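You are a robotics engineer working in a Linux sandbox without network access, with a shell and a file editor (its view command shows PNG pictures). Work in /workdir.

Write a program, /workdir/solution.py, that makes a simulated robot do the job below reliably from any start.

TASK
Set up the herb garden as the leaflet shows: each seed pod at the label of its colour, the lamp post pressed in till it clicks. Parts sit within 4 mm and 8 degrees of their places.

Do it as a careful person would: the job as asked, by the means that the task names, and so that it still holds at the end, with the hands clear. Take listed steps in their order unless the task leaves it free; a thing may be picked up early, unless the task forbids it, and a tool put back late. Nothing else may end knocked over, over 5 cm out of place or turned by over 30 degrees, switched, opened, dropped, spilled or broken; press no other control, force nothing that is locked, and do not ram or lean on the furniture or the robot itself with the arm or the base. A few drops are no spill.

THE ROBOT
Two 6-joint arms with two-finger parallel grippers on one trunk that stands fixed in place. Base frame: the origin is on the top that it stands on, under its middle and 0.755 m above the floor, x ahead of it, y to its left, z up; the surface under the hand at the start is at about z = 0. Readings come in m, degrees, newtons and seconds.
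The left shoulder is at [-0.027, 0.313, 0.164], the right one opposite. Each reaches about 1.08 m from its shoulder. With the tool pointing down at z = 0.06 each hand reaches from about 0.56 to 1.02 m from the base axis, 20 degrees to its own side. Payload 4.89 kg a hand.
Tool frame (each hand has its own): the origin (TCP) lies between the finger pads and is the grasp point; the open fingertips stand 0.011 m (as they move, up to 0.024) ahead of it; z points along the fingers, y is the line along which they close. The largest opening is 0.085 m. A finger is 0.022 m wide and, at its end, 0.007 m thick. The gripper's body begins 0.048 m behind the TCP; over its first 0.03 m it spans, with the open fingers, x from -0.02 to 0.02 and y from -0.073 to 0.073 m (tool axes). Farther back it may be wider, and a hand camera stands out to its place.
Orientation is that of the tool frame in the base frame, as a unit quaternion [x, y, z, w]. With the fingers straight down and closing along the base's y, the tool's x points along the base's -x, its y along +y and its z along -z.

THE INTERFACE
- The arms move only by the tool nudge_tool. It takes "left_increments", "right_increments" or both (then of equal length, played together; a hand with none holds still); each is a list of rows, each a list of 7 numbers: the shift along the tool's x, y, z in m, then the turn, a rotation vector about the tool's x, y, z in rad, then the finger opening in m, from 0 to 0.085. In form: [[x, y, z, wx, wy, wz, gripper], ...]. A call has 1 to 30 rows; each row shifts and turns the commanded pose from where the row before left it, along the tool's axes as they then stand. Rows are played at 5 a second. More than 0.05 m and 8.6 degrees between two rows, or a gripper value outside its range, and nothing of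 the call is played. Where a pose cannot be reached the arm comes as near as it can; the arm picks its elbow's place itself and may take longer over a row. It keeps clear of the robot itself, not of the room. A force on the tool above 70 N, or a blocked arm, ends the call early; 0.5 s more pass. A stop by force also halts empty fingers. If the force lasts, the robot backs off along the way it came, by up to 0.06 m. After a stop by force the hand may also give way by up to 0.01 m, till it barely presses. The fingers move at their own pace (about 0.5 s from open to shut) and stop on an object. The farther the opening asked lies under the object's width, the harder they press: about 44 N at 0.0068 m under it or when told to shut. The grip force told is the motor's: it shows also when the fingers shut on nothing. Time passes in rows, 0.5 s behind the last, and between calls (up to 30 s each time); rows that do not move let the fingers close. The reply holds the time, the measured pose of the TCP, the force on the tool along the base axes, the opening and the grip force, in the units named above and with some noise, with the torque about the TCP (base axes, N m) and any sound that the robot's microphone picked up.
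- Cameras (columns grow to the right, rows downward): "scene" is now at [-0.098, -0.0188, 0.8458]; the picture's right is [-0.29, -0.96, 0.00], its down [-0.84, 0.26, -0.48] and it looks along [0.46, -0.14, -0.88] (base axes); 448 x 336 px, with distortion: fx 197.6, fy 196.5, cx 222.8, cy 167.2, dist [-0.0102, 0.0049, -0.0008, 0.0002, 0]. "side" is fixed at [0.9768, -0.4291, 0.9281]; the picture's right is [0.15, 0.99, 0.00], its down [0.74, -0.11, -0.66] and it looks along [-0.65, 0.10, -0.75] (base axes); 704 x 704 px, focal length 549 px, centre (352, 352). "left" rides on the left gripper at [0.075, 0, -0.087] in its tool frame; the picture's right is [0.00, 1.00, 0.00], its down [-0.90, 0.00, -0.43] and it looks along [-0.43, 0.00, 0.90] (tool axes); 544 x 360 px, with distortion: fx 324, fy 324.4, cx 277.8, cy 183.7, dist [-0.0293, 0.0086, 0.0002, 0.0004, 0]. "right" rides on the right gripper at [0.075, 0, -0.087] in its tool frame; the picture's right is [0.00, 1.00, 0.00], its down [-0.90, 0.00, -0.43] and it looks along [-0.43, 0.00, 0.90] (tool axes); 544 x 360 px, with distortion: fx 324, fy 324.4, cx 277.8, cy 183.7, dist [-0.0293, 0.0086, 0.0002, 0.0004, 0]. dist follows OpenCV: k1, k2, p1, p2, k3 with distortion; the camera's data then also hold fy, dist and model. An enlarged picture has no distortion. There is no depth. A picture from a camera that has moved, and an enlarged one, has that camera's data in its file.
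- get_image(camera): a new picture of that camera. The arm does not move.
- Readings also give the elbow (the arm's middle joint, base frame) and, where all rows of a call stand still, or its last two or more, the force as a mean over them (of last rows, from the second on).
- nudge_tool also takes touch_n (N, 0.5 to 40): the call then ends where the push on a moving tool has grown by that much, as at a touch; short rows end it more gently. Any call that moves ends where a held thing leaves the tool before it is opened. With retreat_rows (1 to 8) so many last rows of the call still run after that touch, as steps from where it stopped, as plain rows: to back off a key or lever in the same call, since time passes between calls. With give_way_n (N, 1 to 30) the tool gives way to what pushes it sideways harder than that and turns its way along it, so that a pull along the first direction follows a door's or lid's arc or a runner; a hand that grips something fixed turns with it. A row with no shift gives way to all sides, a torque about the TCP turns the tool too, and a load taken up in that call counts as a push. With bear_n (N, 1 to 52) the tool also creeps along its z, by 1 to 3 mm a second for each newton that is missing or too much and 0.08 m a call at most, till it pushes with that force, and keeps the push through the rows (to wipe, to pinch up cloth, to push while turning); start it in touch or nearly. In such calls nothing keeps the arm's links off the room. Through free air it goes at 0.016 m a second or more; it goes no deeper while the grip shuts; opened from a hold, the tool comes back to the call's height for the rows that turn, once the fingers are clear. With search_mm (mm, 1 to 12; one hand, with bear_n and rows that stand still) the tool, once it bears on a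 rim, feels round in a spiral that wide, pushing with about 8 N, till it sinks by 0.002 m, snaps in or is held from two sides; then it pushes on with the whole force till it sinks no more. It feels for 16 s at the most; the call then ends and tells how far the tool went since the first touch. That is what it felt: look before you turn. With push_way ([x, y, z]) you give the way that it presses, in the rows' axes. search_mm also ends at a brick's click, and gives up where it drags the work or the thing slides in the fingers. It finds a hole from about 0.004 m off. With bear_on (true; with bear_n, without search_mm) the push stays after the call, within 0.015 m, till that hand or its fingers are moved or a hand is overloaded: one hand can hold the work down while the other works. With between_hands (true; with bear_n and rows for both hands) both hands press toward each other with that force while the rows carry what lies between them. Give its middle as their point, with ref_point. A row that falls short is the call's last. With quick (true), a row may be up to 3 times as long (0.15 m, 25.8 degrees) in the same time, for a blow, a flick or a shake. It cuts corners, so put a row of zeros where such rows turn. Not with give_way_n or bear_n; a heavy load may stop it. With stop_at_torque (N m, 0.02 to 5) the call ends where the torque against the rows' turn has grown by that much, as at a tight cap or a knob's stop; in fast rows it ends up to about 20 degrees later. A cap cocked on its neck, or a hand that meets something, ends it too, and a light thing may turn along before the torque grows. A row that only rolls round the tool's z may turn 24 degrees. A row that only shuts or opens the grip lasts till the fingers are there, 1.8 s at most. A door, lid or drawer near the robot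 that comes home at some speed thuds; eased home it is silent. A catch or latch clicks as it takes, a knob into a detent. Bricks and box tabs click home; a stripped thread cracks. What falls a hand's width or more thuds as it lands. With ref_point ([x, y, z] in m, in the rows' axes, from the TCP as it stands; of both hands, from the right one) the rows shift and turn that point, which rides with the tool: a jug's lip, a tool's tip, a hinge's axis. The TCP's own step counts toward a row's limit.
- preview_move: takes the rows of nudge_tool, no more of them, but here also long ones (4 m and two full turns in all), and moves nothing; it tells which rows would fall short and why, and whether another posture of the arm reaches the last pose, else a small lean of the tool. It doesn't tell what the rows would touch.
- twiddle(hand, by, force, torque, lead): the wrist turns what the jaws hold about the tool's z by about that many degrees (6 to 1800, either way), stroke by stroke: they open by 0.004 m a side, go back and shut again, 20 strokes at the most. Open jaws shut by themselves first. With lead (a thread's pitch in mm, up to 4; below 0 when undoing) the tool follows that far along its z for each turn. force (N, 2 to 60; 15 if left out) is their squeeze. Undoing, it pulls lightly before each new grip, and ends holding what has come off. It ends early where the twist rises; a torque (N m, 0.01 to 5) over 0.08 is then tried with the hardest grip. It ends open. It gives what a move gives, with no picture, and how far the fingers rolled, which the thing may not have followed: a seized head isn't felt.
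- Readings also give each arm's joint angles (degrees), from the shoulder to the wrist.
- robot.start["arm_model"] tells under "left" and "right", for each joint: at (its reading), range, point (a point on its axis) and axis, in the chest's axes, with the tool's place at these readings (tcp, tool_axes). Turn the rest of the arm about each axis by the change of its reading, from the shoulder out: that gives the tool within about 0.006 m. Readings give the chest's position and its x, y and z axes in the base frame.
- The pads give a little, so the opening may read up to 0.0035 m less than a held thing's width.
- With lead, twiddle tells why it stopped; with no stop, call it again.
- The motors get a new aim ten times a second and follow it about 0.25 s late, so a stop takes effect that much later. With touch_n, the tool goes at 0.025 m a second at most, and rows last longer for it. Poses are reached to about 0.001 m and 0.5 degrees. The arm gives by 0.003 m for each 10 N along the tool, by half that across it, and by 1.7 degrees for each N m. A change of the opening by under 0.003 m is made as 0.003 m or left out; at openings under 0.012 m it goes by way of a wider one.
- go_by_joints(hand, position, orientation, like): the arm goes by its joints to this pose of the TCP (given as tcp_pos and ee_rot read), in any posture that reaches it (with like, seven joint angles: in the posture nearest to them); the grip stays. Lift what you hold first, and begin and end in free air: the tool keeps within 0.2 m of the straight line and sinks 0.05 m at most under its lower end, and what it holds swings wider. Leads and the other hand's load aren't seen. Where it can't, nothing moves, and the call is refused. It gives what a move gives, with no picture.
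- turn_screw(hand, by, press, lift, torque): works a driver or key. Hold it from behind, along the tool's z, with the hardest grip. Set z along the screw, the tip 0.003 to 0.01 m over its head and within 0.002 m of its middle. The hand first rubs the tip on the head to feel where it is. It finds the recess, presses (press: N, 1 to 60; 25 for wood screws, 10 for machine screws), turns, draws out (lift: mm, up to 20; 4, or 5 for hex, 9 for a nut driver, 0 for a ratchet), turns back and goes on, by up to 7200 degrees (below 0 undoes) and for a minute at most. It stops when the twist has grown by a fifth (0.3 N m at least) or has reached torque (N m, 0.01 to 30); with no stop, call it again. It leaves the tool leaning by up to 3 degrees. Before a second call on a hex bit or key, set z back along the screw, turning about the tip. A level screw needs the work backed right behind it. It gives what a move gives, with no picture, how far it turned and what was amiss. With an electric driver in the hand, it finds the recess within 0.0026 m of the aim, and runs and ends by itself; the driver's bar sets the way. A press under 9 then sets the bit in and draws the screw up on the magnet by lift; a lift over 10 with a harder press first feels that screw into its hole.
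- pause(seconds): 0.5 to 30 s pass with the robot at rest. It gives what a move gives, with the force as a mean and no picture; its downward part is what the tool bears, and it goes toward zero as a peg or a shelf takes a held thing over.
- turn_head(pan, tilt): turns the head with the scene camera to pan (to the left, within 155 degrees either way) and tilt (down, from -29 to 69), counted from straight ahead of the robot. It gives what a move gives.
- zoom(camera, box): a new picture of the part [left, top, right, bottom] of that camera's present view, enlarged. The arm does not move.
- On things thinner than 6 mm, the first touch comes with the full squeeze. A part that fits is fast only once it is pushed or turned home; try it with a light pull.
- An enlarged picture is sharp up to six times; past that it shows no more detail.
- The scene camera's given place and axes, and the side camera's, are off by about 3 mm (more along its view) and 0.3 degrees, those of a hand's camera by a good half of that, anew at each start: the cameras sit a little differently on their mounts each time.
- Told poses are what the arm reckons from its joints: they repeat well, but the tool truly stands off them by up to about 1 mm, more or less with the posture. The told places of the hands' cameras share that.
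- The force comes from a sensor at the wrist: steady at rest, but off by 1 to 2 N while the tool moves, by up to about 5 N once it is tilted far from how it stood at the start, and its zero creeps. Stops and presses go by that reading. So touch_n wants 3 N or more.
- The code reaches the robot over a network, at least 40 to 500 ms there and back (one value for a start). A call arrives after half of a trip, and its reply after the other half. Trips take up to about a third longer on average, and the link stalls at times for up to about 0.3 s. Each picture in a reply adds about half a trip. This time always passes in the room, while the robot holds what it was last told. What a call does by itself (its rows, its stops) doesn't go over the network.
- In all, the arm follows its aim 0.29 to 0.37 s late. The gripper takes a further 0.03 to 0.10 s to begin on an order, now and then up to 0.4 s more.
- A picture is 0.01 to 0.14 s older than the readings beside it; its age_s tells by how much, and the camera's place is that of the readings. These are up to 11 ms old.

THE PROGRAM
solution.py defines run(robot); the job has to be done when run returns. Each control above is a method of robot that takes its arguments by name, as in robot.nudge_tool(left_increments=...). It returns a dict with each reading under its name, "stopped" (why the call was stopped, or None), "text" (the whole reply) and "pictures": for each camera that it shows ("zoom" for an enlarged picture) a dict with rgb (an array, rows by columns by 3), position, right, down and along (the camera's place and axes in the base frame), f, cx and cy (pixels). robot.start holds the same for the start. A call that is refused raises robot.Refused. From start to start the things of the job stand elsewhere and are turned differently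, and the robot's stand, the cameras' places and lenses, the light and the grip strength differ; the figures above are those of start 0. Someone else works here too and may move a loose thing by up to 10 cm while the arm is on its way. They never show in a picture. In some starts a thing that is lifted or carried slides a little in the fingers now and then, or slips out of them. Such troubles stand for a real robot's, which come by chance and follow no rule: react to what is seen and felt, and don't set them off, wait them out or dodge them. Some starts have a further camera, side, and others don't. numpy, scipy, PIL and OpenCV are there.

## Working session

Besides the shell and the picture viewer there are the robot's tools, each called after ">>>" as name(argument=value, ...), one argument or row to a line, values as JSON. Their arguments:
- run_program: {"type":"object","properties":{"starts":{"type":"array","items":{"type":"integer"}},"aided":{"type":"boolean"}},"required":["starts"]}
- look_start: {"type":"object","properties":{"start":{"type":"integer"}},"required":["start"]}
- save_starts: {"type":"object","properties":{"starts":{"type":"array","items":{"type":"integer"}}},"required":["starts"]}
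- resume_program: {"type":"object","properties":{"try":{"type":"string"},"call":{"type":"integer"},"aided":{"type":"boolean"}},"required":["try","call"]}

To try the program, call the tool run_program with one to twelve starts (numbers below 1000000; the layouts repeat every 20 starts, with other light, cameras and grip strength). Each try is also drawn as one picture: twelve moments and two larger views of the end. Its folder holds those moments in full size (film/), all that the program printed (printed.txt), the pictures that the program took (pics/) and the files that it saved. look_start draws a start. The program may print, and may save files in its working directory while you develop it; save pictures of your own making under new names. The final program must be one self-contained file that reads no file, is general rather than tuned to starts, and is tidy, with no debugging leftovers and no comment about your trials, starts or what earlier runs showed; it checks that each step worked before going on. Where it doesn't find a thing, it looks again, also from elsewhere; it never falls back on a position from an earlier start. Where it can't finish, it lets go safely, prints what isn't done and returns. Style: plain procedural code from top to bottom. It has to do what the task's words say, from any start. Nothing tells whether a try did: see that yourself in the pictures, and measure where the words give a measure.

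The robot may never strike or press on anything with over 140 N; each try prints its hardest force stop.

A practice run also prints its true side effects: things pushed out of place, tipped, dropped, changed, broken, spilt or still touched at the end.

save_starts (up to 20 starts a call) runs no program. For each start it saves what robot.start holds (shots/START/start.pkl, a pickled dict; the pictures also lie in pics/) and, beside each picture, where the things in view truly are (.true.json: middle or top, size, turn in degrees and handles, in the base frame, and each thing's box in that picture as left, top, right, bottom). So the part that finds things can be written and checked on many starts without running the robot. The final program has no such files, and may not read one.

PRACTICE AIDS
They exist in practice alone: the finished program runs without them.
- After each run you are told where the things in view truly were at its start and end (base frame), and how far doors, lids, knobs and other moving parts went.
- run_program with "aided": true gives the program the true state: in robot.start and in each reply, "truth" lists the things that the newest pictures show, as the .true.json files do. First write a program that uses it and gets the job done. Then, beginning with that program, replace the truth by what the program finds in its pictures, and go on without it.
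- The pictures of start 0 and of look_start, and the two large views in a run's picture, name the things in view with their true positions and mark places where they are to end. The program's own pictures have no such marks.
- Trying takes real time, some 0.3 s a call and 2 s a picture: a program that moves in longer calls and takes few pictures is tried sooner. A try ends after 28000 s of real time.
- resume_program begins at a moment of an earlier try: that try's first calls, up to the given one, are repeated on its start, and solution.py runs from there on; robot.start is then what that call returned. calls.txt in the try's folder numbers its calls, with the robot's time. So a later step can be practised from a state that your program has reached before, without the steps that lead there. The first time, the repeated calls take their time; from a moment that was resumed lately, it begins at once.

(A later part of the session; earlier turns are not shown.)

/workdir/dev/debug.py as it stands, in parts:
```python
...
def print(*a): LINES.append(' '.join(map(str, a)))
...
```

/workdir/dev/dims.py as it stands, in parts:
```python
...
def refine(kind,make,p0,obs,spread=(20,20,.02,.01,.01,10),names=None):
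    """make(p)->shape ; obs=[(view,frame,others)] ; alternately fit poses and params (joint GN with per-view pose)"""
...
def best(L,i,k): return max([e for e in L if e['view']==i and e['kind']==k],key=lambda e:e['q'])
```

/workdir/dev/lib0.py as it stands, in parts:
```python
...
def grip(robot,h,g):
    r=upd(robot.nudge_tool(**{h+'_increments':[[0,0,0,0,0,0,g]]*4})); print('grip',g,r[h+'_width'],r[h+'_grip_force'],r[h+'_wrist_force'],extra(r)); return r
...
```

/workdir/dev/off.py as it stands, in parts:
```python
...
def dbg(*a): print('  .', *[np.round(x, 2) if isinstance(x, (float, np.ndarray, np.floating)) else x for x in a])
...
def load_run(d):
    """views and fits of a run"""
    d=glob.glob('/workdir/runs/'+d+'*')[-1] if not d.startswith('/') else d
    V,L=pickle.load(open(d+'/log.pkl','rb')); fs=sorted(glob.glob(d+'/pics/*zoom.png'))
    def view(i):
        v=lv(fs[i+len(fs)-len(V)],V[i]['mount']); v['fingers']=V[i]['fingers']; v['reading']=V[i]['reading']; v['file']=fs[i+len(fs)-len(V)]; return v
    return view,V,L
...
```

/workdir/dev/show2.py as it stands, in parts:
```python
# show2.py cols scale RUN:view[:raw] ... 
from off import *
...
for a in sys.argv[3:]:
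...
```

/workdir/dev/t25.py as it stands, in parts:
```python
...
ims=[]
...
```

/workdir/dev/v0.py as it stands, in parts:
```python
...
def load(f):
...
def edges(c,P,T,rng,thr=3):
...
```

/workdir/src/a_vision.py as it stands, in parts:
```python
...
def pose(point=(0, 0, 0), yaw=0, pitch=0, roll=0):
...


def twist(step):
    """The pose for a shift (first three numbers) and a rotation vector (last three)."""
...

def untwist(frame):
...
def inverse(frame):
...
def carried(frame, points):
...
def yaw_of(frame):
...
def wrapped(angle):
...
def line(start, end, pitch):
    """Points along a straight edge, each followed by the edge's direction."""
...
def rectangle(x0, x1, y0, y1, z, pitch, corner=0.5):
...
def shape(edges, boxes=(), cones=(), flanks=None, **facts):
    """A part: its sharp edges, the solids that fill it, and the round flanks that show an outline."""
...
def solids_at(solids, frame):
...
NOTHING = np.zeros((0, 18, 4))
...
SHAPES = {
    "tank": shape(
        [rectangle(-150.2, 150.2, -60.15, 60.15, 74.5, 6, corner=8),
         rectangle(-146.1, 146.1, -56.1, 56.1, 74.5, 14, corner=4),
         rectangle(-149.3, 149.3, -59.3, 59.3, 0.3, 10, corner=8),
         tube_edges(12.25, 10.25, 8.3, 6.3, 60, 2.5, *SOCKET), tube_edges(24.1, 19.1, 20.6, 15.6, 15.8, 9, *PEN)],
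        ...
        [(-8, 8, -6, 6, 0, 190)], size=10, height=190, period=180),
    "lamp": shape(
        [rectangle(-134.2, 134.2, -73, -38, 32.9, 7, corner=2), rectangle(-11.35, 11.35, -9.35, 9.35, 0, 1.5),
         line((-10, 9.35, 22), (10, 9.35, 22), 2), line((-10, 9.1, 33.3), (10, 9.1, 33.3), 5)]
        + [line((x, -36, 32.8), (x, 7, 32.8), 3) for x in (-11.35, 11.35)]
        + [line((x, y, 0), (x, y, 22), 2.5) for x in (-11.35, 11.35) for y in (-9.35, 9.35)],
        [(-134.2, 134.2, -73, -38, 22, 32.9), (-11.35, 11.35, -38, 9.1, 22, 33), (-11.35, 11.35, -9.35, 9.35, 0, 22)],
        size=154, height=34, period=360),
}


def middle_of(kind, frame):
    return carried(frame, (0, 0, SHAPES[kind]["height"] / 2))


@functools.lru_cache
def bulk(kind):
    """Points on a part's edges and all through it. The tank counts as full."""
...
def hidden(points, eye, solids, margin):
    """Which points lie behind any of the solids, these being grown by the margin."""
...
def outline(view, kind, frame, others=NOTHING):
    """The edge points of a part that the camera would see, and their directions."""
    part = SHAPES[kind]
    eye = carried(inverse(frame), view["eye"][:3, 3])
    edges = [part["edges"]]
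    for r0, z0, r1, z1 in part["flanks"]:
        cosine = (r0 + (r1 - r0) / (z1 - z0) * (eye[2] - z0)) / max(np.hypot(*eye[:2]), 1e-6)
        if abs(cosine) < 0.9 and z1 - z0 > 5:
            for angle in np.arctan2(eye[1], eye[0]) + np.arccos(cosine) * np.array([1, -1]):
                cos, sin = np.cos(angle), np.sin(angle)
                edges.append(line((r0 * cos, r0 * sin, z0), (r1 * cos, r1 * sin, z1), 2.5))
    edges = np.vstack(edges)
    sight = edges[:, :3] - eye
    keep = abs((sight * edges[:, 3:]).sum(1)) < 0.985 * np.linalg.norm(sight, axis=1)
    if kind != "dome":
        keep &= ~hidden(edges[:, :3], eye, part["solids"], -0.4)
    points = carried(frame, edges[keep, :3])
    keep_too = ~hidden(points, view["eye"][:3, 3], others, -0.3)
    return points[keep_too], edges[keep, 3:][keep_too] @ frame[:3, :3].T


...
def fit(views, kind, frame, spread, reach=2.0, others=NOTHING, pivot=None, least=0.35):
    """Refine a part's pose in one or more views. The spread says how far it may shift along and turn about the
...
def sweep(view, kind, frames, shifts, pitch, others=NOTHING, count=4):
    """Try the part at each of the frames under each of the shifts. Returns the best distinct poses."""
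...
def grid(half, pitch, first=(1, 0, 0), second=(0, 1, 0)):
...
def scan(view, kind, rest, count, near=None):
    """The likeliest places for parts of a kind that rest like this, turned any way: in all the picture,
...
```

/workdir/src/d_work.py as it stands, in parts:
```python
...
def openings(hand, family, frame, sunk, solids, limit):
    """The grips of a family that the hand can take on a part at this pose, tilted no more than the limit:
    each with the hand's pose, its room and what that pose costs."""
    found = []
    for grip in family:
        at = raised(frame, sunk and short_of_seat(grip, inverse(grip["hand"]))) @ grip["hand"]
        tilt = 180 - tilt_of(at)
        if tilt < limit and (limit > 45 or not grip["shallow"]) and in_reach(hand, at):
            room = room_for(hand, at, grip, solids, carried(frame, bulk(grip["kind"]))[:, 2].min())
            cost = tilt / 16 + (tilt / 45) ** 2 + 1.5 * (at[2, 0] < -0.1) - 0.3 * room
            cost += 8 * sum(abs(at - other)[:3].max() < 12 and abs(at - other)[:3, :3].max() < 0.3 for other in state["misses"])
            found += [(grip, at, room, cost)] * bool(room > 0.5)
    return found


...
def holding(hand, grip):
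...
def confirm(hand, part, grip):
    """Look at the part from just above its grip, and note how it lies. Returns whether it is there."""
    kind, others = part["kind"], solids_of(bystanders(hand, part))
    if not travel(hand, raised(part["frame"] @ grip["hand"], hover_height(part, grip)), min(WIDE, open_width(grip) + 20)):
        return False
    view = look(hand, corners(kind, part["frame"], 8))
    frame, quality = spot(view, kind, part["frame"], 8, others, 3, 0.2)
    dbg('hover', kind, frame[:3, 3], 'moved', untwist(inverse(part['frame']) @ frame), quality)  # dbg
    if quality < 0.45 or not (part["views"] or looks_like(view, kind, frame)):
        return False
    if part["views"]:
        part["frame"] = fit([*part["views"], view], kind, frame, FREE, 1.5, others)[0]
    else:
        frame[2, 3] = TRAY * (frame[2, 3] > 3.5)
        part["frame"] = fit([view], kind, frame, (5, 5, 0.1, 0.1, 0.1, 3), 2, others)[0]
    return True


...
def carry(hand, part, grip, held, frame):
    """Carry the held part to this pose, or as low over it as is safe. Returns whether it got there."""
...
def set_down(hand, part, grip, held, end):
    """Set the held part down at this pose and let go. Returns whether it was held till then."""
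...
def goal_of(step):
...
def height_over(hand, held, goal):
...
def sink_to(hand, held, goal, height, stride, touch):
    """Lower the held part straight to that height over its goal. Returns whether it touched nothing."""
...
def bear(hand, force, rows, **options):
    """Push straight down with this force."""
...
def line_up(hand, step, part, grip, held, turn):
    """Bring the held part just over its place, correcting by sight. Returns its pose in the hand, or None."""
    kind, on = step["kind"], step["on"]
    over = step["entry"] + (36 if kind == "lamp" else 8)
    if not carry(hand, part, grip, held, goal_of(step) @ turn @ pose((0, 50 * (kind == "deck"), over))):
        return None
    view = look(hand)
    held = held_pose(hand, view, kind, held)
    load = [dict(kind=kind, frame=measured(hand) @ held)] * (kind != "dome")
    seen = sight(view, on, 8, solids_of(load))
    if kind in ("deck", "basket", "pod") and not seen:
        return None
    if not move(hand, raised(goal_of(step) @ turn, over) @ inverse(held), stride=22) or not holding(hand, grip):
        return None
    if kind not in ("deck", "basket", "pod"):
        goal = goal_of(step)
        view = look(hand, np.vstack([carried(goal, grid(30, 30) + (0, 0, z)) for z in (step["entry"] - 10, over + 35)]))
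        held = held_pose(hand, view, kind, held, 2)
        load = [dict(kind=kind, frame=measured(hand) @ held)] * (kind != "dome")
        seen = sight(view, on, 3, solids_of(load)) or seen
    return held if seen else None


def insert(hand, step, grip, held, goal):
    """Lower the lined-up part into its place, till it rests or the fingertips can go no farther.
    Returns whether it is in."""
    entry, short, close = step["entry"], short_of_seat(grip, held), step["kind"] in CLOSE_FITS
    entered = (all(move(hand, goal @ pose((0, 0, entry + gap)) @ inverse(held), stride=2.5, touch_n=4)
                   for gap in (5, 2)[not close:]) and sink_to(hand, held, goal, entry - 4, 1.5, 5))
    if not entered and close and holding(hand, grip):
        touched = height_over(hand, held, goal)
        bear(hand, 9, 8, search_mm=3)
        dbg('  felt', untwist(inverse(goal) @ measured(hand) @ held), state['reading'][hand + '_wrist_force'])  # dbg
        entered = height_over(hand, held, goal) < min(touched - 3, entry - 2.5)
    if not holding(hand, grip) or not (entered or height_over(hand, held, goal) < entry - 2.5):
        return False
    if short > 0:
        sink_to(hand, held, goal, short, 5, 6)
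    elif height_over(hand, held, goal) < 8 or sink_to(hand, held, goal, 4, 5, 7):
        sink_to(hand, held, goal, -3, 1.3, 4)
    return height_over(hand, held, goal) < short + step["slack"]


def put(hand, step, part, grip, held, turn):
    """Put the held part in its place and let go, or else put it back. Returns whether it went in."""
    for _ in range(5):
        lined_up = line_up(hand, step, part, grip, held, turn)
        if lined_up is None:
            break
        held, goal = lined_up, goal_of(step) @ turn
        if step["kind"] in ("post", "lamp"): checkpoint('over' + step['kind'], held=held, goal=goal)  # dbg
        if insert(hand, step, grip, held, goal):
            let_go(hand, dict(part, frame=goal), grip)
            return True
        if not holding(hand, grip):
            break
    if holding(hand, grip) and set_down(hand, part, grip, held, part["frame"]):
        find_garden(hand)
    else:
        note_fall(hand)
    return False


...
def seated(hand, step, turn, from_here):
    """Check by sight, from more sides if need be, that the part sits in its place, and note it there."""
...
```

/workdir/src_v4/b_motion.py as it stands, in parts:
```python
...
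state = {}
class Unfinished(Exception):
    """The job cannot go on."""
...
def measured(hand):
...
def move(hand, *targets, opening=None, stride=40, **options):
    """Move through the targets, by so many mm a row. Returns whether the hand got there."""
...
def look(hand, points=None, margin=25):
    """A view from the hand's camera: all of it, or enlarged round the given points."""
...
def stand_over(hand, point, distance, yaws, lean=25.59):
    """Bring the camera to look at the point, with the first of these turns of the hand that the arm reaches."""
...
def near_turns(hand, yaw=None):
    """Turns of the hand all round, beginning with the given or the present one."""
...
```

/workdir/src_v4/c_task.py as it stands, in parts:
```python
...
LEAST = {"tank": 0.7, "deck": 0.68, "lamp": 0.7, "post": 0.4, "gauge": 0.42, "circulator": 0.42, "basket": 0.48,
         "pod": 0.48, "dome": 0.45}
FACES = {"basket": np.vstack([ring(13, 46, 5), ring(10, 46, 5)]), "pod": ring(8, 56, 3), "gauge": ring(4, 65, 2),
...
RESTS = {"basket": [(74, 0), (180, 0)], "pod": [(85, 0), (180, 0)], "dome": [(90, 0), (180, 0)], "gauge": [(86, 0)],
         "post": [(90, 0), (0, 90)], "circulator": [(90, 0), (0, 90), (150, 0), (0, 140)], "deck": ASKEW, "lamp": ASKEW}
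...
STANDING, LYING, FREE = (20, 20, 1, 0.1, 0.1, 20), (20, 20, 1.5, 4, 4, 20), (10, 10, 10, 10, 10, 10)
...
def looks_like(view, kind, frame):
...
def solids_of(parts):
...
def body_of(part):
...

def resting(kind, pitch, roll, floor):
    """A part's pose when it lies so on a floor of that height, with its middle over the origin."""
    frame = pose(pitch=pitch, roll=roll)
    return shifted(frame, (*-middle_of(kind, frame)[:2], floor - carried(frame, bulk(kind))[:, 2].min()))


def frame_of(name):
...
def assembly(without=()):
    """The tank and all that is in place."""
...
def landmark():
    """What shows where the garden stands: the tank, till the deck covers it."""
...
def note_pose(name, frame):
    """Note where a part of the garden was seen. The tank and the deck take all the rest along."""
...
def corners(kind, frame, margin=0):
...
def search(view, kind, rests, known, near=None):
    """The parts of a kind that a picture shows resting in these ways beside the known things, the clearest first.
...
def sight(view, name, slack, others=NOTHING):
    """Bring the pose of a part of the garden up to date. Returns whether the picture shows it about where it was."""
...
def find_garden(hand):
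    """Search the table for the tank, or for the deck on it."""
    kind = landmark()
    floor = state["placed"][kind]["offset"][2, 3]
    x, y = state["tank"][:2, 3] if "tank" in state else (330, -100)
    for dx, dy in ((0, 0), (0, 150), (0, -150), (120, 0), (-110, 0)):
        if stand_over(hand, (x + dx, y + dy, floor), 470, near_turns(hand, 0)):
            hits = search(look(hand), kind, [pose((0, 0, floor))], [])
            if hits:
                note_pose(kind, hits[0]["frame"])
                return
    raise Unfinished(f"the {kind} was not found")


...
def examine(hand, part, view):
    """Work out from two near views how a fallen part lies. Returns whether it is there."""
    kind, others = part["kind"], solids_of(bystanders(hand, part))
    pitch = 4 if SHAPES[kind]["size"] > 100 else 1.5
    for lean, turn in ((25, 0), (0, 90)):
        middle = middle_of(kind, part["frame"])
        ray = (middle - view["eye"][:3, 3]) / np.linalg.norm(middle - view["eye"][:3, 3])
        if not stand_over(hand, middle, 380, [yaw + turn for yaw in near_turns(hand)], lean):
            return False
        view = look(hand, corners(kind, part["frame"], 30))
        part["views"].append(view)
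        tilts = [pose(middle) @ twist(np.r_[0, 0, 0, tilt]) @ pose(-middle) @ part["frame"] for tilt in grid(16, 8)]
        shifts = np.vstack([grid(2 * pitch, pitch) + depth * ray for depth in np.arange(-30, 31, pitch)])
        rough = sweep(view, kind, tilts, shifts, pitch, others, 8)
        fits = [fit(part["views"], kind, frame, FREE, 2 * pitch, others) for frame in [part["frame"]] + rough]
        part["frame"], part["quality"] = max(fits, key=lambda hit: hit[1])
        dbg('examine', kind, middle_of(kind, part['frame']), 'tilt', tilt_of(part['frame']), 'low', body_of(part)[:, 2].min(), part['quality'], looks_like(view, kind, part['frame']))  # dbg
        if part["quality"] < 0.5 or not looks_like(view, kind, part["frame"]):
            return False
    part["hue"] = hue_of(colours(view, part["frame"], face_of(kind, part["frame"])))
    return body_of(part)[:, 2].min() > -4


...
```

View /workdir/tmp/a.png

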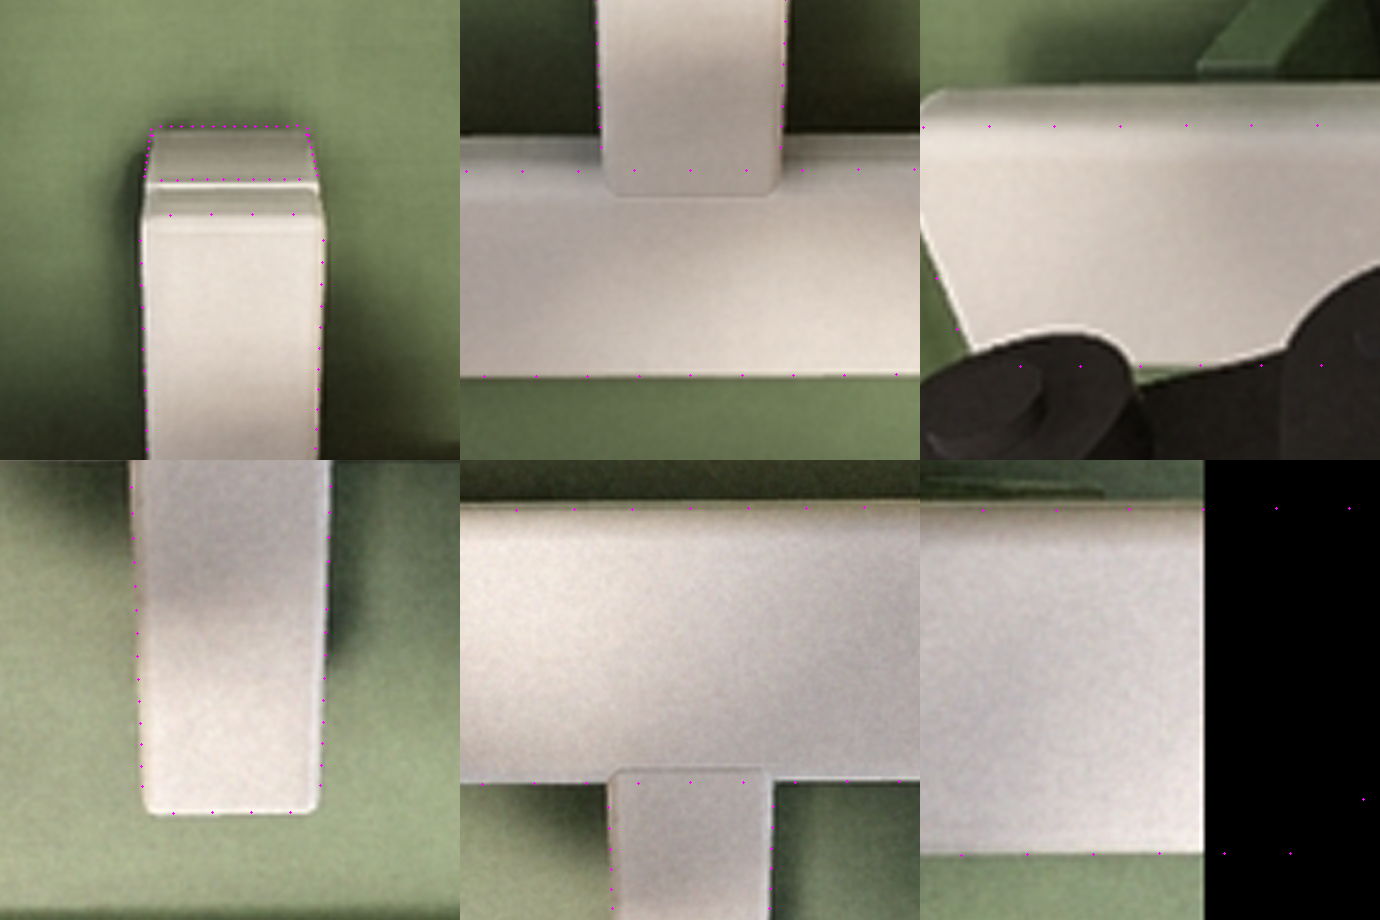

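```bash
cd /workdir && python3 - <<'E'
p='src/a_vision.py'; s=open(p).read()
s=s.replace('''    if kind != "dome":
        keep &= ~hidden(edges[:, :3], eye, part["solids"], -0.4)
''','''    # The dome is clear, and the lamp's edges are so round that only its outline is sharp.
    if kind != "dome":
        keep &= ~hidden(edges[:, :3] + sight * (kind == "lamp"), eye, part["solids"], -0.4)
''')
open(p,'w').write(s)
E
cd dev; cat > t23.py <<'E'
from dims import *
def make(p):
    bx,y0,y1,z0,z1,ax,top,sx,sy,back=p; sy=9.35
    return shape([rectangle(-bx,bx,y0,y1,z,6,corner=3) for z in (z0,z1)]+[line((-10,back,top),(10,back,top),1.5), rectangle(-sx,sx,-sy,sy,0,1.5)]
        +[line((x,-36,top),(x,7,top),2) for x in (-ax,ax)]
        +[line((x,y,0),(x,y,22),2) for x in (-sx,sx) for y in (-sy,sy)],
        [(-bx,bx,y0,y1,z0,z1),(-ax,ax,-38,back,22,top),(-sx,sx,-sy,sy,0,22)],size=154,height=34,period=360)
obs=[]
for r in ('021_start0','021_start1','021_start3','021_start6','021_start9','021_start10'):
    view,V,L=load_run(r)
    ids=sorted({e['view'] for e in L if e['kind']=='lamp' and e['q']>0.7 and abs(e['result'][2,3]-6)<3})
    for i in ids[-3:]:
        e=best(L,i,'lamp'); T=e['result'].copy(); T=pose((T[0,3],T[1,3],6),yaw_of(T))
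        if abs(V[i]['mount']-np.eye(4)).max()>0: obs.append((view(i),T,NOTHING))
print(len(obs))
p=[135,-73.4,-37.6,23,32,11.35,33,11.35,9.35,9.2]
fr=refine('lamp',make,p,obs)
print(np.array([np.r_[f[:2,3],yaw_of(f)] for f in fr]))
E
python3 t23.py
```

```text
18
lamp params [134.28 -72.41 -36.8   25.74  32.26  11.33  34.09  11.42   9.35  10.19] +- [0.05 0.1  0.09 0.13 0.1  0.01 0.14 0.02 0.5  0.1 ] q [0.98 0.98 0.91 0.99 0.98 0.92 0.98 0.97 0.93 0.98 1.   0.95 0.98 0.99 0.91 0.99 0.98 0.95]
[[ 375.5    88.26  179.85]
 [ 375.86   88.14  179.83]
 [ 375.5    86.94  179.91]
 [ 374.62   88.55  179.91]
 [ 374.72   88.71  179.9 ]
 [ 374.74   87.35  179.94]
 [ 368.25  106.97 -176.85]
 [ 368.24  106.76 -176.83]
 [ 369.03  105.78 -176.9 ]
 [ 376.03   88.46  179.87]
 [ 375.89   88.37  179.77]
 [ 375.11   87.58  179.89]
 [ 376.68   86.93  179.97]
 [ 376.75   87.    179.95]
 [ 375.84   86.69 -179.9 ]
 [ 374.64   88.57  179.94]
 [ 374.35   88.32  179.95]
 [ 374.22   88.64  179.97]]
```

```bash
cd /workdir && python3 - <<'E'
p='src/a_vision.py'; s=open(p).read()
a=s.index('    "lamp": shape('); b=s.index('}\n\n\ndef middle_of')
s=s[:a]+'''    "lamp": shape(
        [rectangle(-134.4, 134.4, -73.1, -37.4, z, 7, corner=3) for z in (25.2, 32.2)]
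        + [rectangle(-11.4, 11.4, -9.4, 9.4, 0, 1.5), line((-10, 9.5, 33.5), (10, 9.5, 33.5), 1.5)]
        + [line((x, -36, 33.5), (x, 7, 33.5), 2.5) for x in (-11.35, 11.35)]
        + [line((x, y, 0), (x, y, 22), 2.5) for x in (-11.4, 11.4) for y in (-9.4, 9.4)],
        [(-134.4, 134.4, -73.1, -37.4, 25.2, 32.2), (-11.35, 11.35, -38, 9.5, 22, 33.5), (-11.4, 11.4, -9.4, 9.4, 0, 22)],
        size=154, height=34, period=360),
'''+s[b:]
open(p,'w').write(s)
E
cd dev; python3 t24.py; python3 t25.py
```

```text
021_start0
 hover [ 0.04 -0.25 -0.85  0.01 -0.04  0.05] 0.9428571428571428
 hover [ 0.06  0.19 -0.03  0.04 -0.05  0.05]
  . in hand [-0.11 -0.4   0.14 -0.05  0.05  0.14] 0.14
  . in hand [-0.03 -0.23  0.12 -0.05  0.05  0.13] 0.14
 vs old [-0.1  -0.14  0.08 -1.34  0.14 -0.27]
 check [ 0.24 -0.25 -0.15  0.03 -0.01  0.44] 0.7622950819672131
 check [ 0.09 -0.31 -0.13  2.16  0.42  0.13] 0.9090909090909091
021_start1
 hover [ 0.03 -0.13 -0.66  0.03 -0.04  0.06] 0.9537037037037037
 hover [ 0.03  0.31 -0.06  0.06 -0.01  0.06]
  . in hand [ 0.43  0.98  0.24 -0.    0.09  0.25] 0.17
  . in hand [-0.13 -0.27  0.15  0.04  0.03 -0.21] 0.16
 vs old [ 0.05  0.01 -0.25  2.19 -0.09  0.27]
 check [ 0.75 -0.17 -0.17  0.03 -0.02 -0.08] 0.7709923664122137
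 check [ 0.63 -0.18 -0.15  1.69  0.2  -0.23] 0.946969696969697
021_start3
 hover [-0.02 -0.07 -0.5   0.04  0.03 -0.1 ] 0.9428571428571428
 hover [ 0.    0.15 -0.06  0.07 -0.   -0.08]
  . in hand [ 1.26 -0.99  0.24  0.01  0.1  -0.19] 0.16
  . in hand [-0.68  0.21  0.09 -0.05  0.   -0.06] 0.15
 vs old [-0.1  -0.27 -0.16 -2.32  0.08 -0.14]
 check [ 0.37 -0.38 -0.13  0.03  0.01 -0.58] 0.7868852459016393
 check [ 0.49 -0.55 -0.09  1.9  -0.24 -0.41] 0.9180327868852459
021_start6
 hover [ 0.04 -0.12 -0.6   0.06 -0.04  0.  ] 0.9444444444444444
 hover [ 0.02  0.23 -0.07  0.09  0.03 -0.07]
  . in hand [ 0.48  1.08  0.22  0.08  0.08 -0.01] 0.18
  . in hand [-0.27 -0.07  0.07 -0.   -0.02  0.05] 0.17
 vs old [0.15 0.74 1.44 1.72 0.13 0.12]
 check [ 0.31 -0.11 -0.15  0.03 -0.   -0.48] 0.7272727272727273
 check [ 0.27 -0.13 -0.08  1.68  0.07 -0.47] 0.8947368421052632
021_start9
 hover [ 0.05 -0.39 -0.83  0.08 -0.05  0.13] 0.9439252336448598
 hover [ 0.06  0.11 -0.05  0.11 -0.04  0.11]
  . in hand [-0.02 -0.31  0.06  0.1   0.03 -0.35] 0.13
  . in hand [-0.07  0.17  0.06 -0.01  0.01  0.1 ] 0.13
 vs old [-0.   -1.07 -1.59 -2.02 -0.05  0.14]
 check [-0.46 -0.18  0.    0.02  0.01 -2.25] 0.7364341085271318
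 check [-0.38 -0.02  0.13  2.27 -0.18 -2.17] 0.9618320610687023
021_start10
 hover [ 0.04 -0.13 -0.29  0.03  0.01 -0.01] 0.9090909090909091
 hover [ 0.05 -0.15 -0.05  0.06  0.01 -0.01]
  . in hand [-0.06 -0.04 -0.04  0.04 -0.4   0.08] 0.22
  . in hand [-0.01 -0.09 -0.13 -0.01 -0.33 -0.01] 0.14
 vs old [ 0.03 -0.11  0.02  0.66 -0.04 -0.  ]
021_start0 [-0.06 -0.22 -0.55  0.77  0.1  -0.03] 0.9799599198396793 [array([  0., -63., 445.]), array([ -0., -62., 445.]), array([ -1.,  51., 182.])]
021_start1 [ 0.03 -0.57 -1.27 -0.26  0.03  0.05] 0.9880478087649402 [array([  2., -60., 445.]), array([ -1., -61., 445.]), array([  1.,  70., 169.])]
021_start3 [ 0.28 -0.   -0.02  1.16 -0.3   0.  ] 0.981651376146789 [array([ -7., -44., 443.]), array([ -9., -44., 442.]), array([  1.,  50., 179.])]
021_start6 [-0.13 -0.06 -0.41  0.21  0.09 -0.08] 0.9860834990059643 [array([  3., -64., 446.]), array([  2., -63., 445.]), array([  2.,  68., 171.])]
021_start9 [-0.2   0.57  0.5   0.63  0.14  0.02] 0.9441117764471058 [array([ -0., -65., 442.]), array([ -1., -65., 443.]), array([ -1.,  66., 169.])]
021_start10 [-0.03  0.57  0.65  1.48 -0.03 -0.02] 0.9888059701492538 [array([ -0., -60., 445.]), array([ -1., -59., 446.]), array([  2., -83., 171.])]
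```

```bash
cd /workdir/dev; python3 - <<'E'
t=open('/workdir/runs/021_start6/log.txt').read()
print('\n'.join(l[:190] for l in t[t.index('\npost\n'):t.index('\nlamp\n')].split('\n')[:32]))
t=open('/workdir/runs/021_start10/log.txt').read()
print('\n'.join(l[:190] for l in t[t.index('\ndome 2\n'):t.index('\ndome 3\n')].split('\n')[:44]))
E
python3 show2.py 3 0.85 021_start6:94 021_start6:95 021_start3:93 021_start10:73 021_start10:74 021_start10:75
```

```text
post
  . seen lam(376,88)1.00 pos(501,67)0.56 (v92 t739)
  . plan post at [500.93  66.79   5.16] cost -12.11 depth 15.0 tilts 0.04 0.0 turns 110.94 54.87 refused 0 (v92 t739)
  . hover post [500.28  68.15   4.05] moved [ 1.31  0.75 -1.11 -0.12 -0.02  4.22] 0.79 (v93 t745)
  . grip 12.0 29.6 [-0.19 -0.07  0.08  0.2   0.21 -0.22] [-0.5, 0.0, 0.6] (v93 t752)
  . way [64. 89.] (v93 t752)
  . in hand [ 0.01  0.44  0.04 -0.17  0.06  0.03] 0.26 SLID [-2.02  0.84  1.85  0.16 -0.07  0.01] 0.34 (v94 t756)
  . sight socket [ 0.11  1.04  0.   -0.    0.   -0.31] 0.96 (v94 t756)
  . in hand [ 0.79 -0.19  0.    0.07  0.07  0.03] 0.28 (v95 t758)
  . sight socket [-0.26 -0.02  0.01 -0.   -0.   -0.31] 0.96 (v95 t758)
  CP overpost t=758.0
  .   at 36 [-0.53 -0.56 38.1  -0.13  0.03 -0.17] [-0.3, 0.5, 4.0] (v95 t763)
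    [left t=764] [351.9 -89.7 228.9] [0.4, 0.1, -0.1] stopped in row 2 (left hand): TOUCH
  .   at 4 [-0.19 -0.58 37.6  -0.14 -0.09 -0.17] [0.4, 0.1, -0.1] (v95 t764)
  . way [89.] (v95 t764)
  . in hand [-0.73  0.2  -0.13 -0.    0.07 -0.03] 0.37 (v96 t766)
  . sight socket [ 0.29  0.09  0.   -0.    0.   -0.05] 0.95 (v96 t766)
  . in hand [ 0.63  0.   -0.02 -0.1  -0.03 -0.04] 0.29 (v97 t767)
  . sight socket [-0.    0.02  0.01 -0.   -0.    0.63] 0.97 (v97 t767)
  CP overpost t=767.3
  .   at 36 [ 0.61  0.29 36.03  0.09  0.07  0.25] [-0.4, 0.5, 0.3] (v97 t772)
  .   at 4 [ 0.06 -0.18  4.23 -0.02  0.07  0.25] [0.4, -0.4, -0.4] (v97 t774)
    [left t=776] [352.7 -89.4 190.9] [0.1, -0.1, 0.5] stopped in row 6 (left hand): TOUCH
  .   at -3 [-0.01  0.04 -0.27 -0.02  0.07  0.25] [0.1, -0.1, 0.5] (v97 t776)
  . check [ 0.44 -0.45 -0.09 -0.    0.01  0.  ] 0.88 (v98 t781)
    [left t=785] [354.  -89.6 235.2] [-0.1, -0.5, 0.7] stopped in row 8 (left hand): TOUCH
  .   press 8 [ 0.16 -1.11  0.75] [-0.4, -0.4, 8.4] (v98 t787)
  .   press 12 [ 0.26 -1.01  0.65] [-0.2, -0.4, 11.1] (v98 t788)
    [left t=790] [354.2 -89.2 234. ] [-1.7, 1.9, 16.0] heard: snap
  .   press 16 [ 0.16 -0.31 -0.25] [-1.7, 1.9, 16.0] (v98 t790)
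  CP post t=791.5

dome 2
  . seen dom(247,-549)0.67 dom(312,-550)0.56 dom(376,-550)0.51 dom(439,-550)0.46 (v71 t542)
  . plan dome at [ 439.5  -549.61    5.74] cost -10.47 depth 10.0 tilts 0.01 0.04 turns 38.4 1.36 refused 0 (v71 t542)
  . hover dome [ 438.97 -549.75    6.37] moved [-0.52 -0.14  0.64  0.01  0.    0.  ] 0.77 (v72 t546)
  . grip 42.0 22.2 [-0.05 -0.54  0.03  0.15  0.01  0.  ] [0.6, 0.5, -0.1] (v72 t552)
  . way [ 49.  99. 124.] (v72 t552)
    [right t=554] [ 466.6 -409.4   74.2] [0.2, -0.1, -0.4] stopped in row 11 (right hand): the held thing left the tool; the commanded pose is now the measured one
  it slipped out
  . seen dom(247,-549)0.62 dom(312,-549)0.58 (v73 t558)
  . fallen (464,-470,21)177/0.64 (202,-238,24)91/0.61 (375,-554,22)177/0.61 (568,-326,24)99/0.57 (220,-264,66)91/0.52 (335,-204,24)90/0.51 (230,-275,103)91/0.50 (310,-219,66)84/0.49 (v73 t55
  . examine dome [ 460.71 -470.95   20.44] tilt 179.35 low 2.44 0.72 True (v74 t567)
  . examine dome [ 460.2  -470.81   14.43] tilt 178.97 low -3.57 0.59 True (v75 t571)
  . no plan 0 31 0 (v75 t571)
  . no plan 0 92 0 (v75 t571)
  . no plan 0 92 0 (v75 t571)
  . plan dome at [ 459.88 -470.84   32.43] cost -2.39 depth 7 tilts 49.83 40.0 turns 83.48 138.63 refused 0 (v75 t571)
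  . hover dome [ 459.8  -470.15   31.07] moved [ 0.36 -0.59  1.36  0.   -0.01  0.01] 0.56 (v76 t579)
  . grip 42.0 22.6 [ 0.87  0.45 -1.12 -0.23  0.29 -0.02] [1.5, -1.4, 4.3] (v76 t584)
  . way [101.] (v76 t584)
  . in hand [-0.25  0.24 -0.06  0.   -0.09  0.03] 0.47 (v77 t589)
    [right t=594] [ 503.  -565.7   39.5] [0.2, 0.0, -0.9] stopped in row 9 (right hand): TOUCH
  . seen dom(247,-549)0.67 dom(312,-549)0.61 dom(376,-549)0.54 (v78 t603)
  . fallen (201,-238,24)91/0.61 (575,-353,24)81/0.59 (507,-560,23)90/0.55 (219,-263,66)91/0.53 (337,-223,66)89/0.52 (228,-273,103)91/0.50 (507,-556,24)89/0.47 (v78 t603)
  . examine dome [ 201.32 -238.05   24.18] tilt 91.47 low 3.44 0.0 True (v79 t614)
  . examine dome [ 570.06 -355.7    21.15] tilt 63.97 low -6.09 0.27 True (v80 t618)
  . examine dome [ 505.48 -560.78   21.67] tilt 87.81 low -0.21 0.61 True (v81 t620)
  . examine dome [ 505.23 -560.54   29.39] tilt 89.49 low 7.69 0.63 True (v82 t624)
  . no plan 0 31 0 (v82 t624)
  . plan dome at [ 505.03 -542.54   29.23] cost 2.81 depth 6.64 tilts 69.49 20.03 turns -36.18 -35.99 refused 0 (v82 t624)
  . hover dome [ 505.06 -542.99   26.61] moved [ 2.51  0.75  0.43 -0.13 -0.02  0.  ] 0.88 (v83 t634)
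  . grip 41.5 18.6 [-0.07  0.46 -0.09 -0.09  0.11  0.12] [1.1, -0.5, -1.9] (v83 t639)
  . way [ 72.  97. 122. 147.] (v83 t639)
  . in hand [ 0.94  0.    0.2  -0.01  0.03  0.01] 0.57 (v84 t651)
  . sight basket 2 [-0.11  0.04  0.02  0.    0.   -0.  ] 0.65 (v84 t651)
  . in hand [-0.28 -0.27 -0.01 -0.18  0.03  0.26] 0.8 (v85 t652)
  . sight basket 2 [-0.01  0.37  0.02  0.01 -0.01 -0.  ] 0.62 (v85 t652)
  .   at 19 [ 0.32  0.13 19.22 -0.03  0.04 -0.11] [0.8, 0.6, -0.8] (v85 t655)
  .   at 4 [ 0.51  0.5   3.82 -0.03  0.04 -0.11] [1.0, 0.4, -1.0] (v85 t657)
    [right t=659] [ 353.2 -125.1  112. ] [0.8, 0.8, -0.2] stopped in row 7 (right hand): TOUCH
  .   at -3 [ 0.32  0.12 -0.38 -0.03  0.04 -0.11] [0.8, 0.8, -0.2] (v85 t659)
  . check [-0.22  0.14  0.05  0.01  0.    0.  ] 0.77 (v86 t664)
  CP dome 2 t=663.6
```

View /workdir/tmp/a.png

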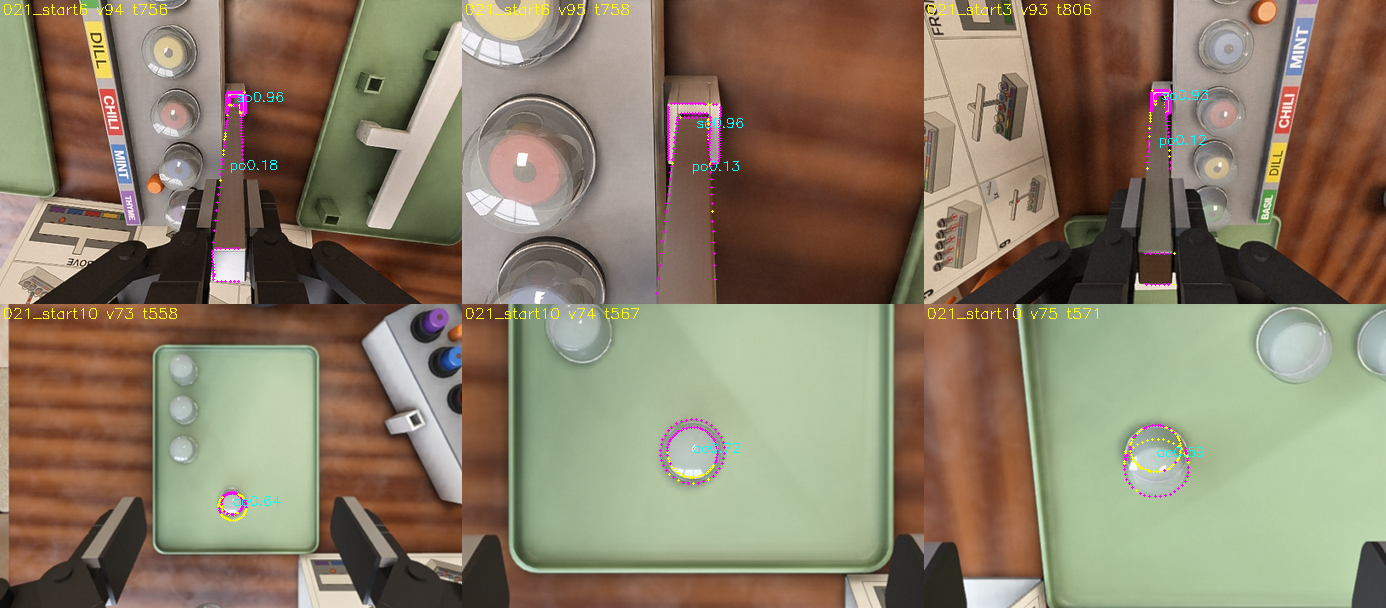

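```bash
cd /workdir && python3 - <<'E'
def sub(p,a,b):
    s=open(p).read(); assert s.count(a)==1,(p,a,s.count(a)); open(p,'w').write(s.replace(a,b))
c='src/c_task.py'; d='src/d_work.py'
sub(c,'"pod": 0.48, "dome": 0.45}','"pod": 0.48, "dome": 0.4}')
sub(c,'''            hits = search(look(hand), kind, [pose((0, 0, floor))], [])
            if hits:
                note_pose(kind, hits[0]["frame"])
                return
    raise Unfinished(f"the {kind} was not found")
''','''            view, hits = look(hand), []
            for rough in scan(view, kind, pose((0, 0, floor)), 8):
                frame, cover = fit([view], kind, rough, STANDING, 9)[0], NOTHING
                if kind == "deck":
                    cover = solids_at(solids_of(assembly(("tank", "pen", "deck"))), frame @ inverse(frame_of(kind)))
                frame, quality = fit([view], kind, frame, STANDING, 2, cover)
                turned = kind == "deck" and abs(wrapped(yaw_of(frame) - yaw_of(frame_of(kind)))) > 90
                hits += [(quality, frame)] * bool(quality > LEAST[kind] and not turned and looks_like(view, kind, frame))
            dbg('garden', *[np.r_[f[:2, 3], yaw_of(f), q] for q, f in hits])  # dbg
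            if hits:
                note_pose(kind, max(hits, key=lambda hit: hit[0])[1])
                return
    raise Unfinished(f"the {kind} was not found")
''')
sub(c,'''        tilts = [pose(middle) @ twist(np.r_[0, 0, 0, tilt]) @ pose(-middle) @ part["frame"] for tilt in grid(16, 8)]
        shifts = np.vstack([grid(2 * pitch, pitch) + depth * ray for depth in np.arange(-30, 31, pitch)])
        rough = sweep(view, kind, tilts, shifts, pitch, others, 8)
        fits = [fit(part["views"], kind, frame, FREE, 2 * pitch, others) for frame in [part["frame"]] + rough]
        part["frame"], part["quality"] = max(fits, key=lambda hit: hit[1])
''','''        ways = [[pose(middle) @ twist(np.r_[0, 0, 0, tilt]) @ pose(-middle) @ part["frame"] for tilt in grid(16, 8)]]
        ways += [[pose(middle, yaw, *rest) @ pose(-middle_of(kind, pose())) for yaw in range(0, 360, 15)]
                 for rest in [(0, 0), *RESTS[kind]] if SHAPES[kind]["height"] > SHAPES[kind]["size"]]
        shifts = np.vstack([grid(2 * pitch, pitch) + depth * ray for depth in np.arange(-30, 31, pitch)])
        rough = [frame for frames in ways for frame in sweep(view, kind, frames, shifts, pitch, others, 5)]
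        fits = [fit(part["views"], kind, frame, FREE, 2 * pitch, others) for frame in [part["frame"]] + rough]
        part["frame"], part["quality"] = max(fits, key=lambda hit: hit[1] - 0.2 * (lowest(kind, hit[0]) < -2))
''')
sub(c,'''    return body_of(part)[:, 2].min() > -4
''','''    return lowest(kind, part["frame"]) > -4
''')
sub(c,'''def resting(kind, pitch, roll, floor):''','''def lowest(kind, frame):
    return carried(frame, bulk(kind))[:, 2].min()


def resting(kind, pitch, roll, floor):''')
sub(c,'''floor - carried(frame, bulk(kind))[:, 2].min()))''','''floor - lowest(kind, frame)))''')
sub(d,'''carried(frame, bulk(grip["kind"]))[:, 2].min())''','''lowest(grip["kind"], frame))''')
sub(d,'''    if quality < 0.45 or not''','''    if quality < (0.6 if kind == "dome" else 0.45) or not''')
sub(d,'''    seen = sight(view, on, 8, solids_of(load))
''','''    seen = any(sight(view, mark, 8, solids_of(load)) for mark in dict.fromkeys((on, landmark())))
''')
s=open(d).read(); a=s.index('    entered = (all(move'); b=s.index('\n\ndef put(')
s=s[:a]+'''    if all(move(hand, goal @ pose((0, 0, entry + gap)) @ inverse(held), stride=2.5, touch_n=4) for gap in (5, 2)[not close:]):
        sink_to(hand, held, goal, entry - 4, 1.5, 5)
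    for feel in (close, False):
        if holding(hand, grip) and height_over(hand, held, goal) < entry - 2.5:
            if short > 0:
                sink_to(hand, held, goal, short, 5, 6)
            elif height_over(hand, held, goal) < 8 or sink_to(hand, held, goal, 4, 5, 7):
                sink_to(hand, held, goal, -3, 1.3, 4)
            if height_over(hand, held, goal) < short + step["slack"]:
                return True
        if feel and holding(hand, grip):
            bear(hand, 9, 8, search_mm=3)
            dbg('  felt', untwist(inverse(goal) @ measured(hand) @ held), state['reading'][hand + '_wrist_force'])  # dbg
    return False
'''+s[b:]
open(d,'w').write(s)
sub(d,'''    if holding(hand, grip) and set_down(hand, part, grip, held, part["frame"]):
        find_garden(hand)
''','''    if holding(hand, grip) and set_down(hand, part, grip, held, part["frame"]):
        state["doubts"][step["kind"]].append(part["frame"])
        find_garden(hand)
''')
sub(d,'''        find_garden(hand)
    return all([seated(hand, step, pose(), True) for step in domes])
''','''        find_garden(hand)
    sight(look(hand, corners("post", frame_of("post"), 10)), "post", 3)
    return all([seated(hand, step, pose(), True) for step in domes])
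''')
E
cd dev; cat > t26.py <<'E'
from off import *
import off
view,V,L=load_run('021_start10')
state.update(pickle.load(open('/workdir/runs/021_start10/cp_dome1.pkl','rb')))
state['doubts']=collections.defaultdict(list)
seq=[]
off.stand_over=lambda *a,**k: True
off.look=lambda *a,**k: view(seq.pop(0))
off.near_turns=lambda *a,**k:[0]
v=view(73); t=time.time()
print([(h['frame'][:3,3],round(h['quality'],2)) for h in search(v,'dome',[pose((0,0,6))],assembly())])
state['loose']['right']=[]
hits=search(v,'dome',[resting('dome',180,0,3)],assembly()); p=hits[0]; seq[:]=[74,75]; t=time.time()
print(examine('right',p,v),time.time()-t)
state.update(pickle.load(open('/workdir/runs/021_start10/cp_post.pkl','rb')))
print(frame_of('deck')[:3,3],yaw_of(frame_of('deck')))
for i in (107,118,119,120,121,122):
    seq[:]=[i]*5; old=state['tank'].copy()
    try: find_garden('left')
    except Unfinished as e: print(i,e)
    state['tank']=old
v=view(107); sight(v,'deck',8); sight(v,'post',3)
v=view(115); e=[e for e in L if e['view']==115 and e['kind']=='lamp'][0]
sight(v,'deck',8,solids_of([dict(kind='lamp',frame=e['result'])]))
E
python3 t26.py
```

```text
[(array([ 247.43, -548.84,    5.48]), np.float64(0.62)), (array([ 312.06, -549.12,    5.72]), np.float64(0.58)), (array([ 460.71, -469.37,    5.85]), np.float64(0.45)), (array([ 376.24, -544.25,    5.91]), np.float64(0.44))]
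  . examine dome [ 460.71 -470.95   20.44] tilt 179.35 low 2.44 0.72 True
  . examine dome [ 460.36 -469.12   21.62] tilt 1.6 low 3.04 0.64 True
True 1.2933988571166992
[ 298.93 -136.45   70.  ] -152.5781740843078
  . garden [ 298.51 -136.2  -152.79    0.97]
  . garden [ 298.6  -136.98 -152.78    0.91]
  . garden
  . garden
  . garden
  . garden
  . garden
119 the deck was not found
  . garden [ 299.14 -136.84 -152.65    0.77]
  . garden [ 299.1  -136.61 -152.92    0.93] [ 249.3  -162.05 -152.9     0.72]
  . garden [ 348.72 -111.17 -152.71    0.75]
  . sight deck [ 0.24 -0.39 -0.02  0.01  0.   -0.22] 0.95
  . sight post [-0.57  0.75 -0.    0.03 -0.    0.35] 0.64
  . sight deck [-0.3   3.05 -0.02  0.    0.    0.03] 0.43
```

```bash
cd /workdir && cat > dev/ed.py <<'E'
def sub(p,a,b):
    p={'a':'src/a_vision.py','b':'src/b_motion.py','c':'src/c_task.py','d':'src/d_work.py'}.get(p,p); p='/workdir/'+p
    s=open(p).read(); assert s.count(a)==1,(p,a,s.count(a)); open(p,'w').write(s.replace(a,b))
def func(p,name,new):
    """replace a whole top-level function"""
    import re
    p={'a':'src/a_vision.py','b':'src/b_motion.py','c':'src/c_task.py','d':'src/d_work.py'}.get(p,p); p='/workdir/'+p
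    s=open(p).read(); a=s.index('\ndef %s('%name)+1; m=re.search(r'\n\n\n(?=\S)',s[a:]); b=a+m.start()+1 if m else len(s)
    open(p,'w').write(s[:a]+new.lstrip('\n')+s[b:] if new.strip() else s[:a]+s[b+2:])
E
cd dev && python3 - <<'E'
from ed import *
sub('d','''    sight(look(hand, corners("post", frame_of("post"), 10)), "post", 3)
''','')
sub('d','''    if not carry(hand, part, grip, held, goal_of(step) @ turn @ pose((0, 50 * (kind == "deck"), over))):
''','''    # A part that would hide its place from the camera stops beside it first.
    aside = 50 if kind == "deck" else 100 if (kind, grip["yaw"]) == ("lamp", 90) else 0
    if not carry(hand, part, grip, held, goal_of(step) @ turn @ pose((0, aside, over))):
''')
func('c','find_garden','''
def garden_in(view):
    """The pose of the tank, or of the deck on it with all that it bears, as a picture shows it, or None."""
    kind, best, rating = landmark(), None, LEAST[landmark()]
    for rough in scan(view, kind, state["placed"][kind]["offset"], 8):
        frame, cover = fit([view], kind, rough, STANDING, 9)[0], NOTHING
        if kind == "deck":
            change = frame @ inverse(frame_of(kind))
            if abs(yaw_of(change)) > 90:
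                continue
            cover = solids_at(solids_of(assembly(without=("tank", "pen", "deck"))), change)
        frame, quality = fit([view], kind, frame, STANDING, 2, cover)
        if quality > rating and looks_like(view, kind, frame):
            best, rating = frame, quality
    dbg('garden', *([] if best is None else [best[:2, 3], yaw_of(best), rating]))  # dbg
    return best


def find_garden(hand):
    """Search the table for the garden, and look at it from right above."""
    middle = state["tank"][:2, 3] if "tank" in state else np.array([330, -130])
    places = [middle + step for step in ((0, 0), (0, 150), (0, -150), (120, 0), (-110, 0))]
    for _ in range(9):
        if places and stand_over(hand, (*places[0], 70), 420, near_turns(hand, 0)):
            frame = garden_in(look(hand))
            if frame is not None and np.linalg.norm(frame[:2, 3] - places[0]) < 45:
                return note_pose(landmark(), frame)
            places[1:1] = [frame[:2, 3]] if frame is not None else []
        del places[:1]
    raise Unfinished(f"the {landmark()} was not found")
''')
E
grep -n "offset" ../src/*.py | grep -v offsets | cut -c1-170; grep -h "^  . cal" ../runs/021*/log.txt; python3 - <<'E'
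import json
for s in range(20):
    d=json.load(open('/workdir/shots/%d/pics/000_scene.true.json'%s)); t=d['things'][0]; print(s,t['centre'][:2],t['yaw'],end=' | ')
E
```

```text
../src/b_motion.py:24:                 placed={"tank": dict(kind="tank", offset=pose()), "pen": dict(kind="pen", offset=pose((*PEN, 0))),
../src/b_motion.py:25:                         "socket": dict(kind="socket", offset=pose((*SOCKET, 0)))})
../src/c_task.py:94:    return state["tank"] @ state["placed"][name]["offset"]
../src/c_task.py:111:        tank = frame @ inverse(state["placed"][name]["offset"])
../src/c_task.py:114:        state["placed"][name]["offset"] = inverse(state["tank"]) @ frame
../src/c_task.py:175:    for rough in scan(view, kind, state["placed"][kind]["offset"], 8):
../src/d_work.py:264:    return dict(name=name, kind=kind, on=on, offset=pose(point), entry=entry, slack=slack, hole=hole,
../src/d_work.py:279:    return frame_of(step["on"]) @ step["offset"]
../src/d_work.py:384:                state["placed"][name] = dict(kind=kind, offset=inverse(state["tank"]) @ frame @ inverse(turn))
  . cal left [-1.01 -0.92 -0.14 -0.12 -0.18  0.01] [ 2.37 -0.1   0.04 -0.   -0.    0.03] 0.24 4 (v4 t25)
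  . cal right [ 0.12  0.84  1.85  0.05 -0.   -0.05] [ 0.76  0.08 -0.02  0.   -0.01 -0.3 ] 0.2 4 (v22 t181)
  . cal left [ 0.39 -2.56 -0.42 -0.35 -0.34 -0.22] [-0.72 -2.29  0.06  0.    0.01  0.22] 0.25 4 (v4 t31)
  . cal right [ 0.88  0.13 -4.47  0.11 -0.04  0.13] [-0.25 -0.07 -0.02 -0.    0.02  0.16] 0.19 4 (v22 t212)
  . cal left [-0.45 -2.29 -0.59 -0.26 -0.19  0.18] [ 0.98  0.97  0.02 -0.02  0.   -0.25] 0.21 4 (v4 t26)
  . cal right [-1.34  1.34 -1.23 -0.    0.12 -0.  ] [-0.87 -0.62 -0.03  0.    0.01  0.27] 0.27 4 (v22 t169)
  . cal left [ 0.78 -0.12  2.33 -0.17  0.05 -0.05] [-0.67  1.22  0.03 -0.01 -0.    0.06] 0.24 4 (v4 t26)
  . cal right [-0.56 -0.69  2.1   0.13  0.16  0.02] [-1.53  1.17 -0.04  0.    0.01 -0.42] 0.18 4 (v24 t210)
  . cal left [ 2.93  0.18 -0.49  0.12 -0.12 -0.03] [-0.26  2.52  0.01  0.01 -0.01 -0.  ] 0.17 4 (v4 t23)
  . cal right [-1.1  -0.28 -0.85  0.05  0.16 -0.1 ] [ 1.24 -0.51  0.01  0.   -0.01  0.34] 0.2 4 (v22 t178)
  . cal left [ 0.26  1.9   1.87  0.   -0.05 -0.06] [-1.69 -0.02  0.03 -0.    0.01  0.03] 0.2 4 (v4 t26)
  . cal right [0.59 0.76 3.99 0.05 0.07 0.08] [-0.57 -0.28 -0.06 -0.01  0.02  0.21] 0.23 4 (v22 t185)
0 [0.334, -0.156] -88.0 | 1 [0.287, -0.16] 33.0 | 2 [0.351, -0.147] -86.0 | 3 [0.33, -0.142] -88.0 | 4 [0.327, -0.086] 1.0 | 5 [0.343, -0.154] -89.0 | 6 [0.362, -0.15] 8.0 | 7 [0.29, -0.154] 26.0 | 8 [0.327, -0.118] -5.0 | 9 [0.354, -0.118] -175.0 | 10 [0.305, -0.148] -153.0 | 11 [0.329, -0.134] 27.0 | 12 [0.295, -0.129] 162.0 | 13 [0.354, -0.127] 19.0 | 14 [0.348, -0.156] -92.0 | 15 [0.293, -0.138] -149.0 | 16 [0.333, -0.16] -92.0 | 17 [0.353, -0.179] -159.0 | 18 [0.35, -0.15] -90.0 | 19 [0.31, -0.13] -90.0 | 
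```

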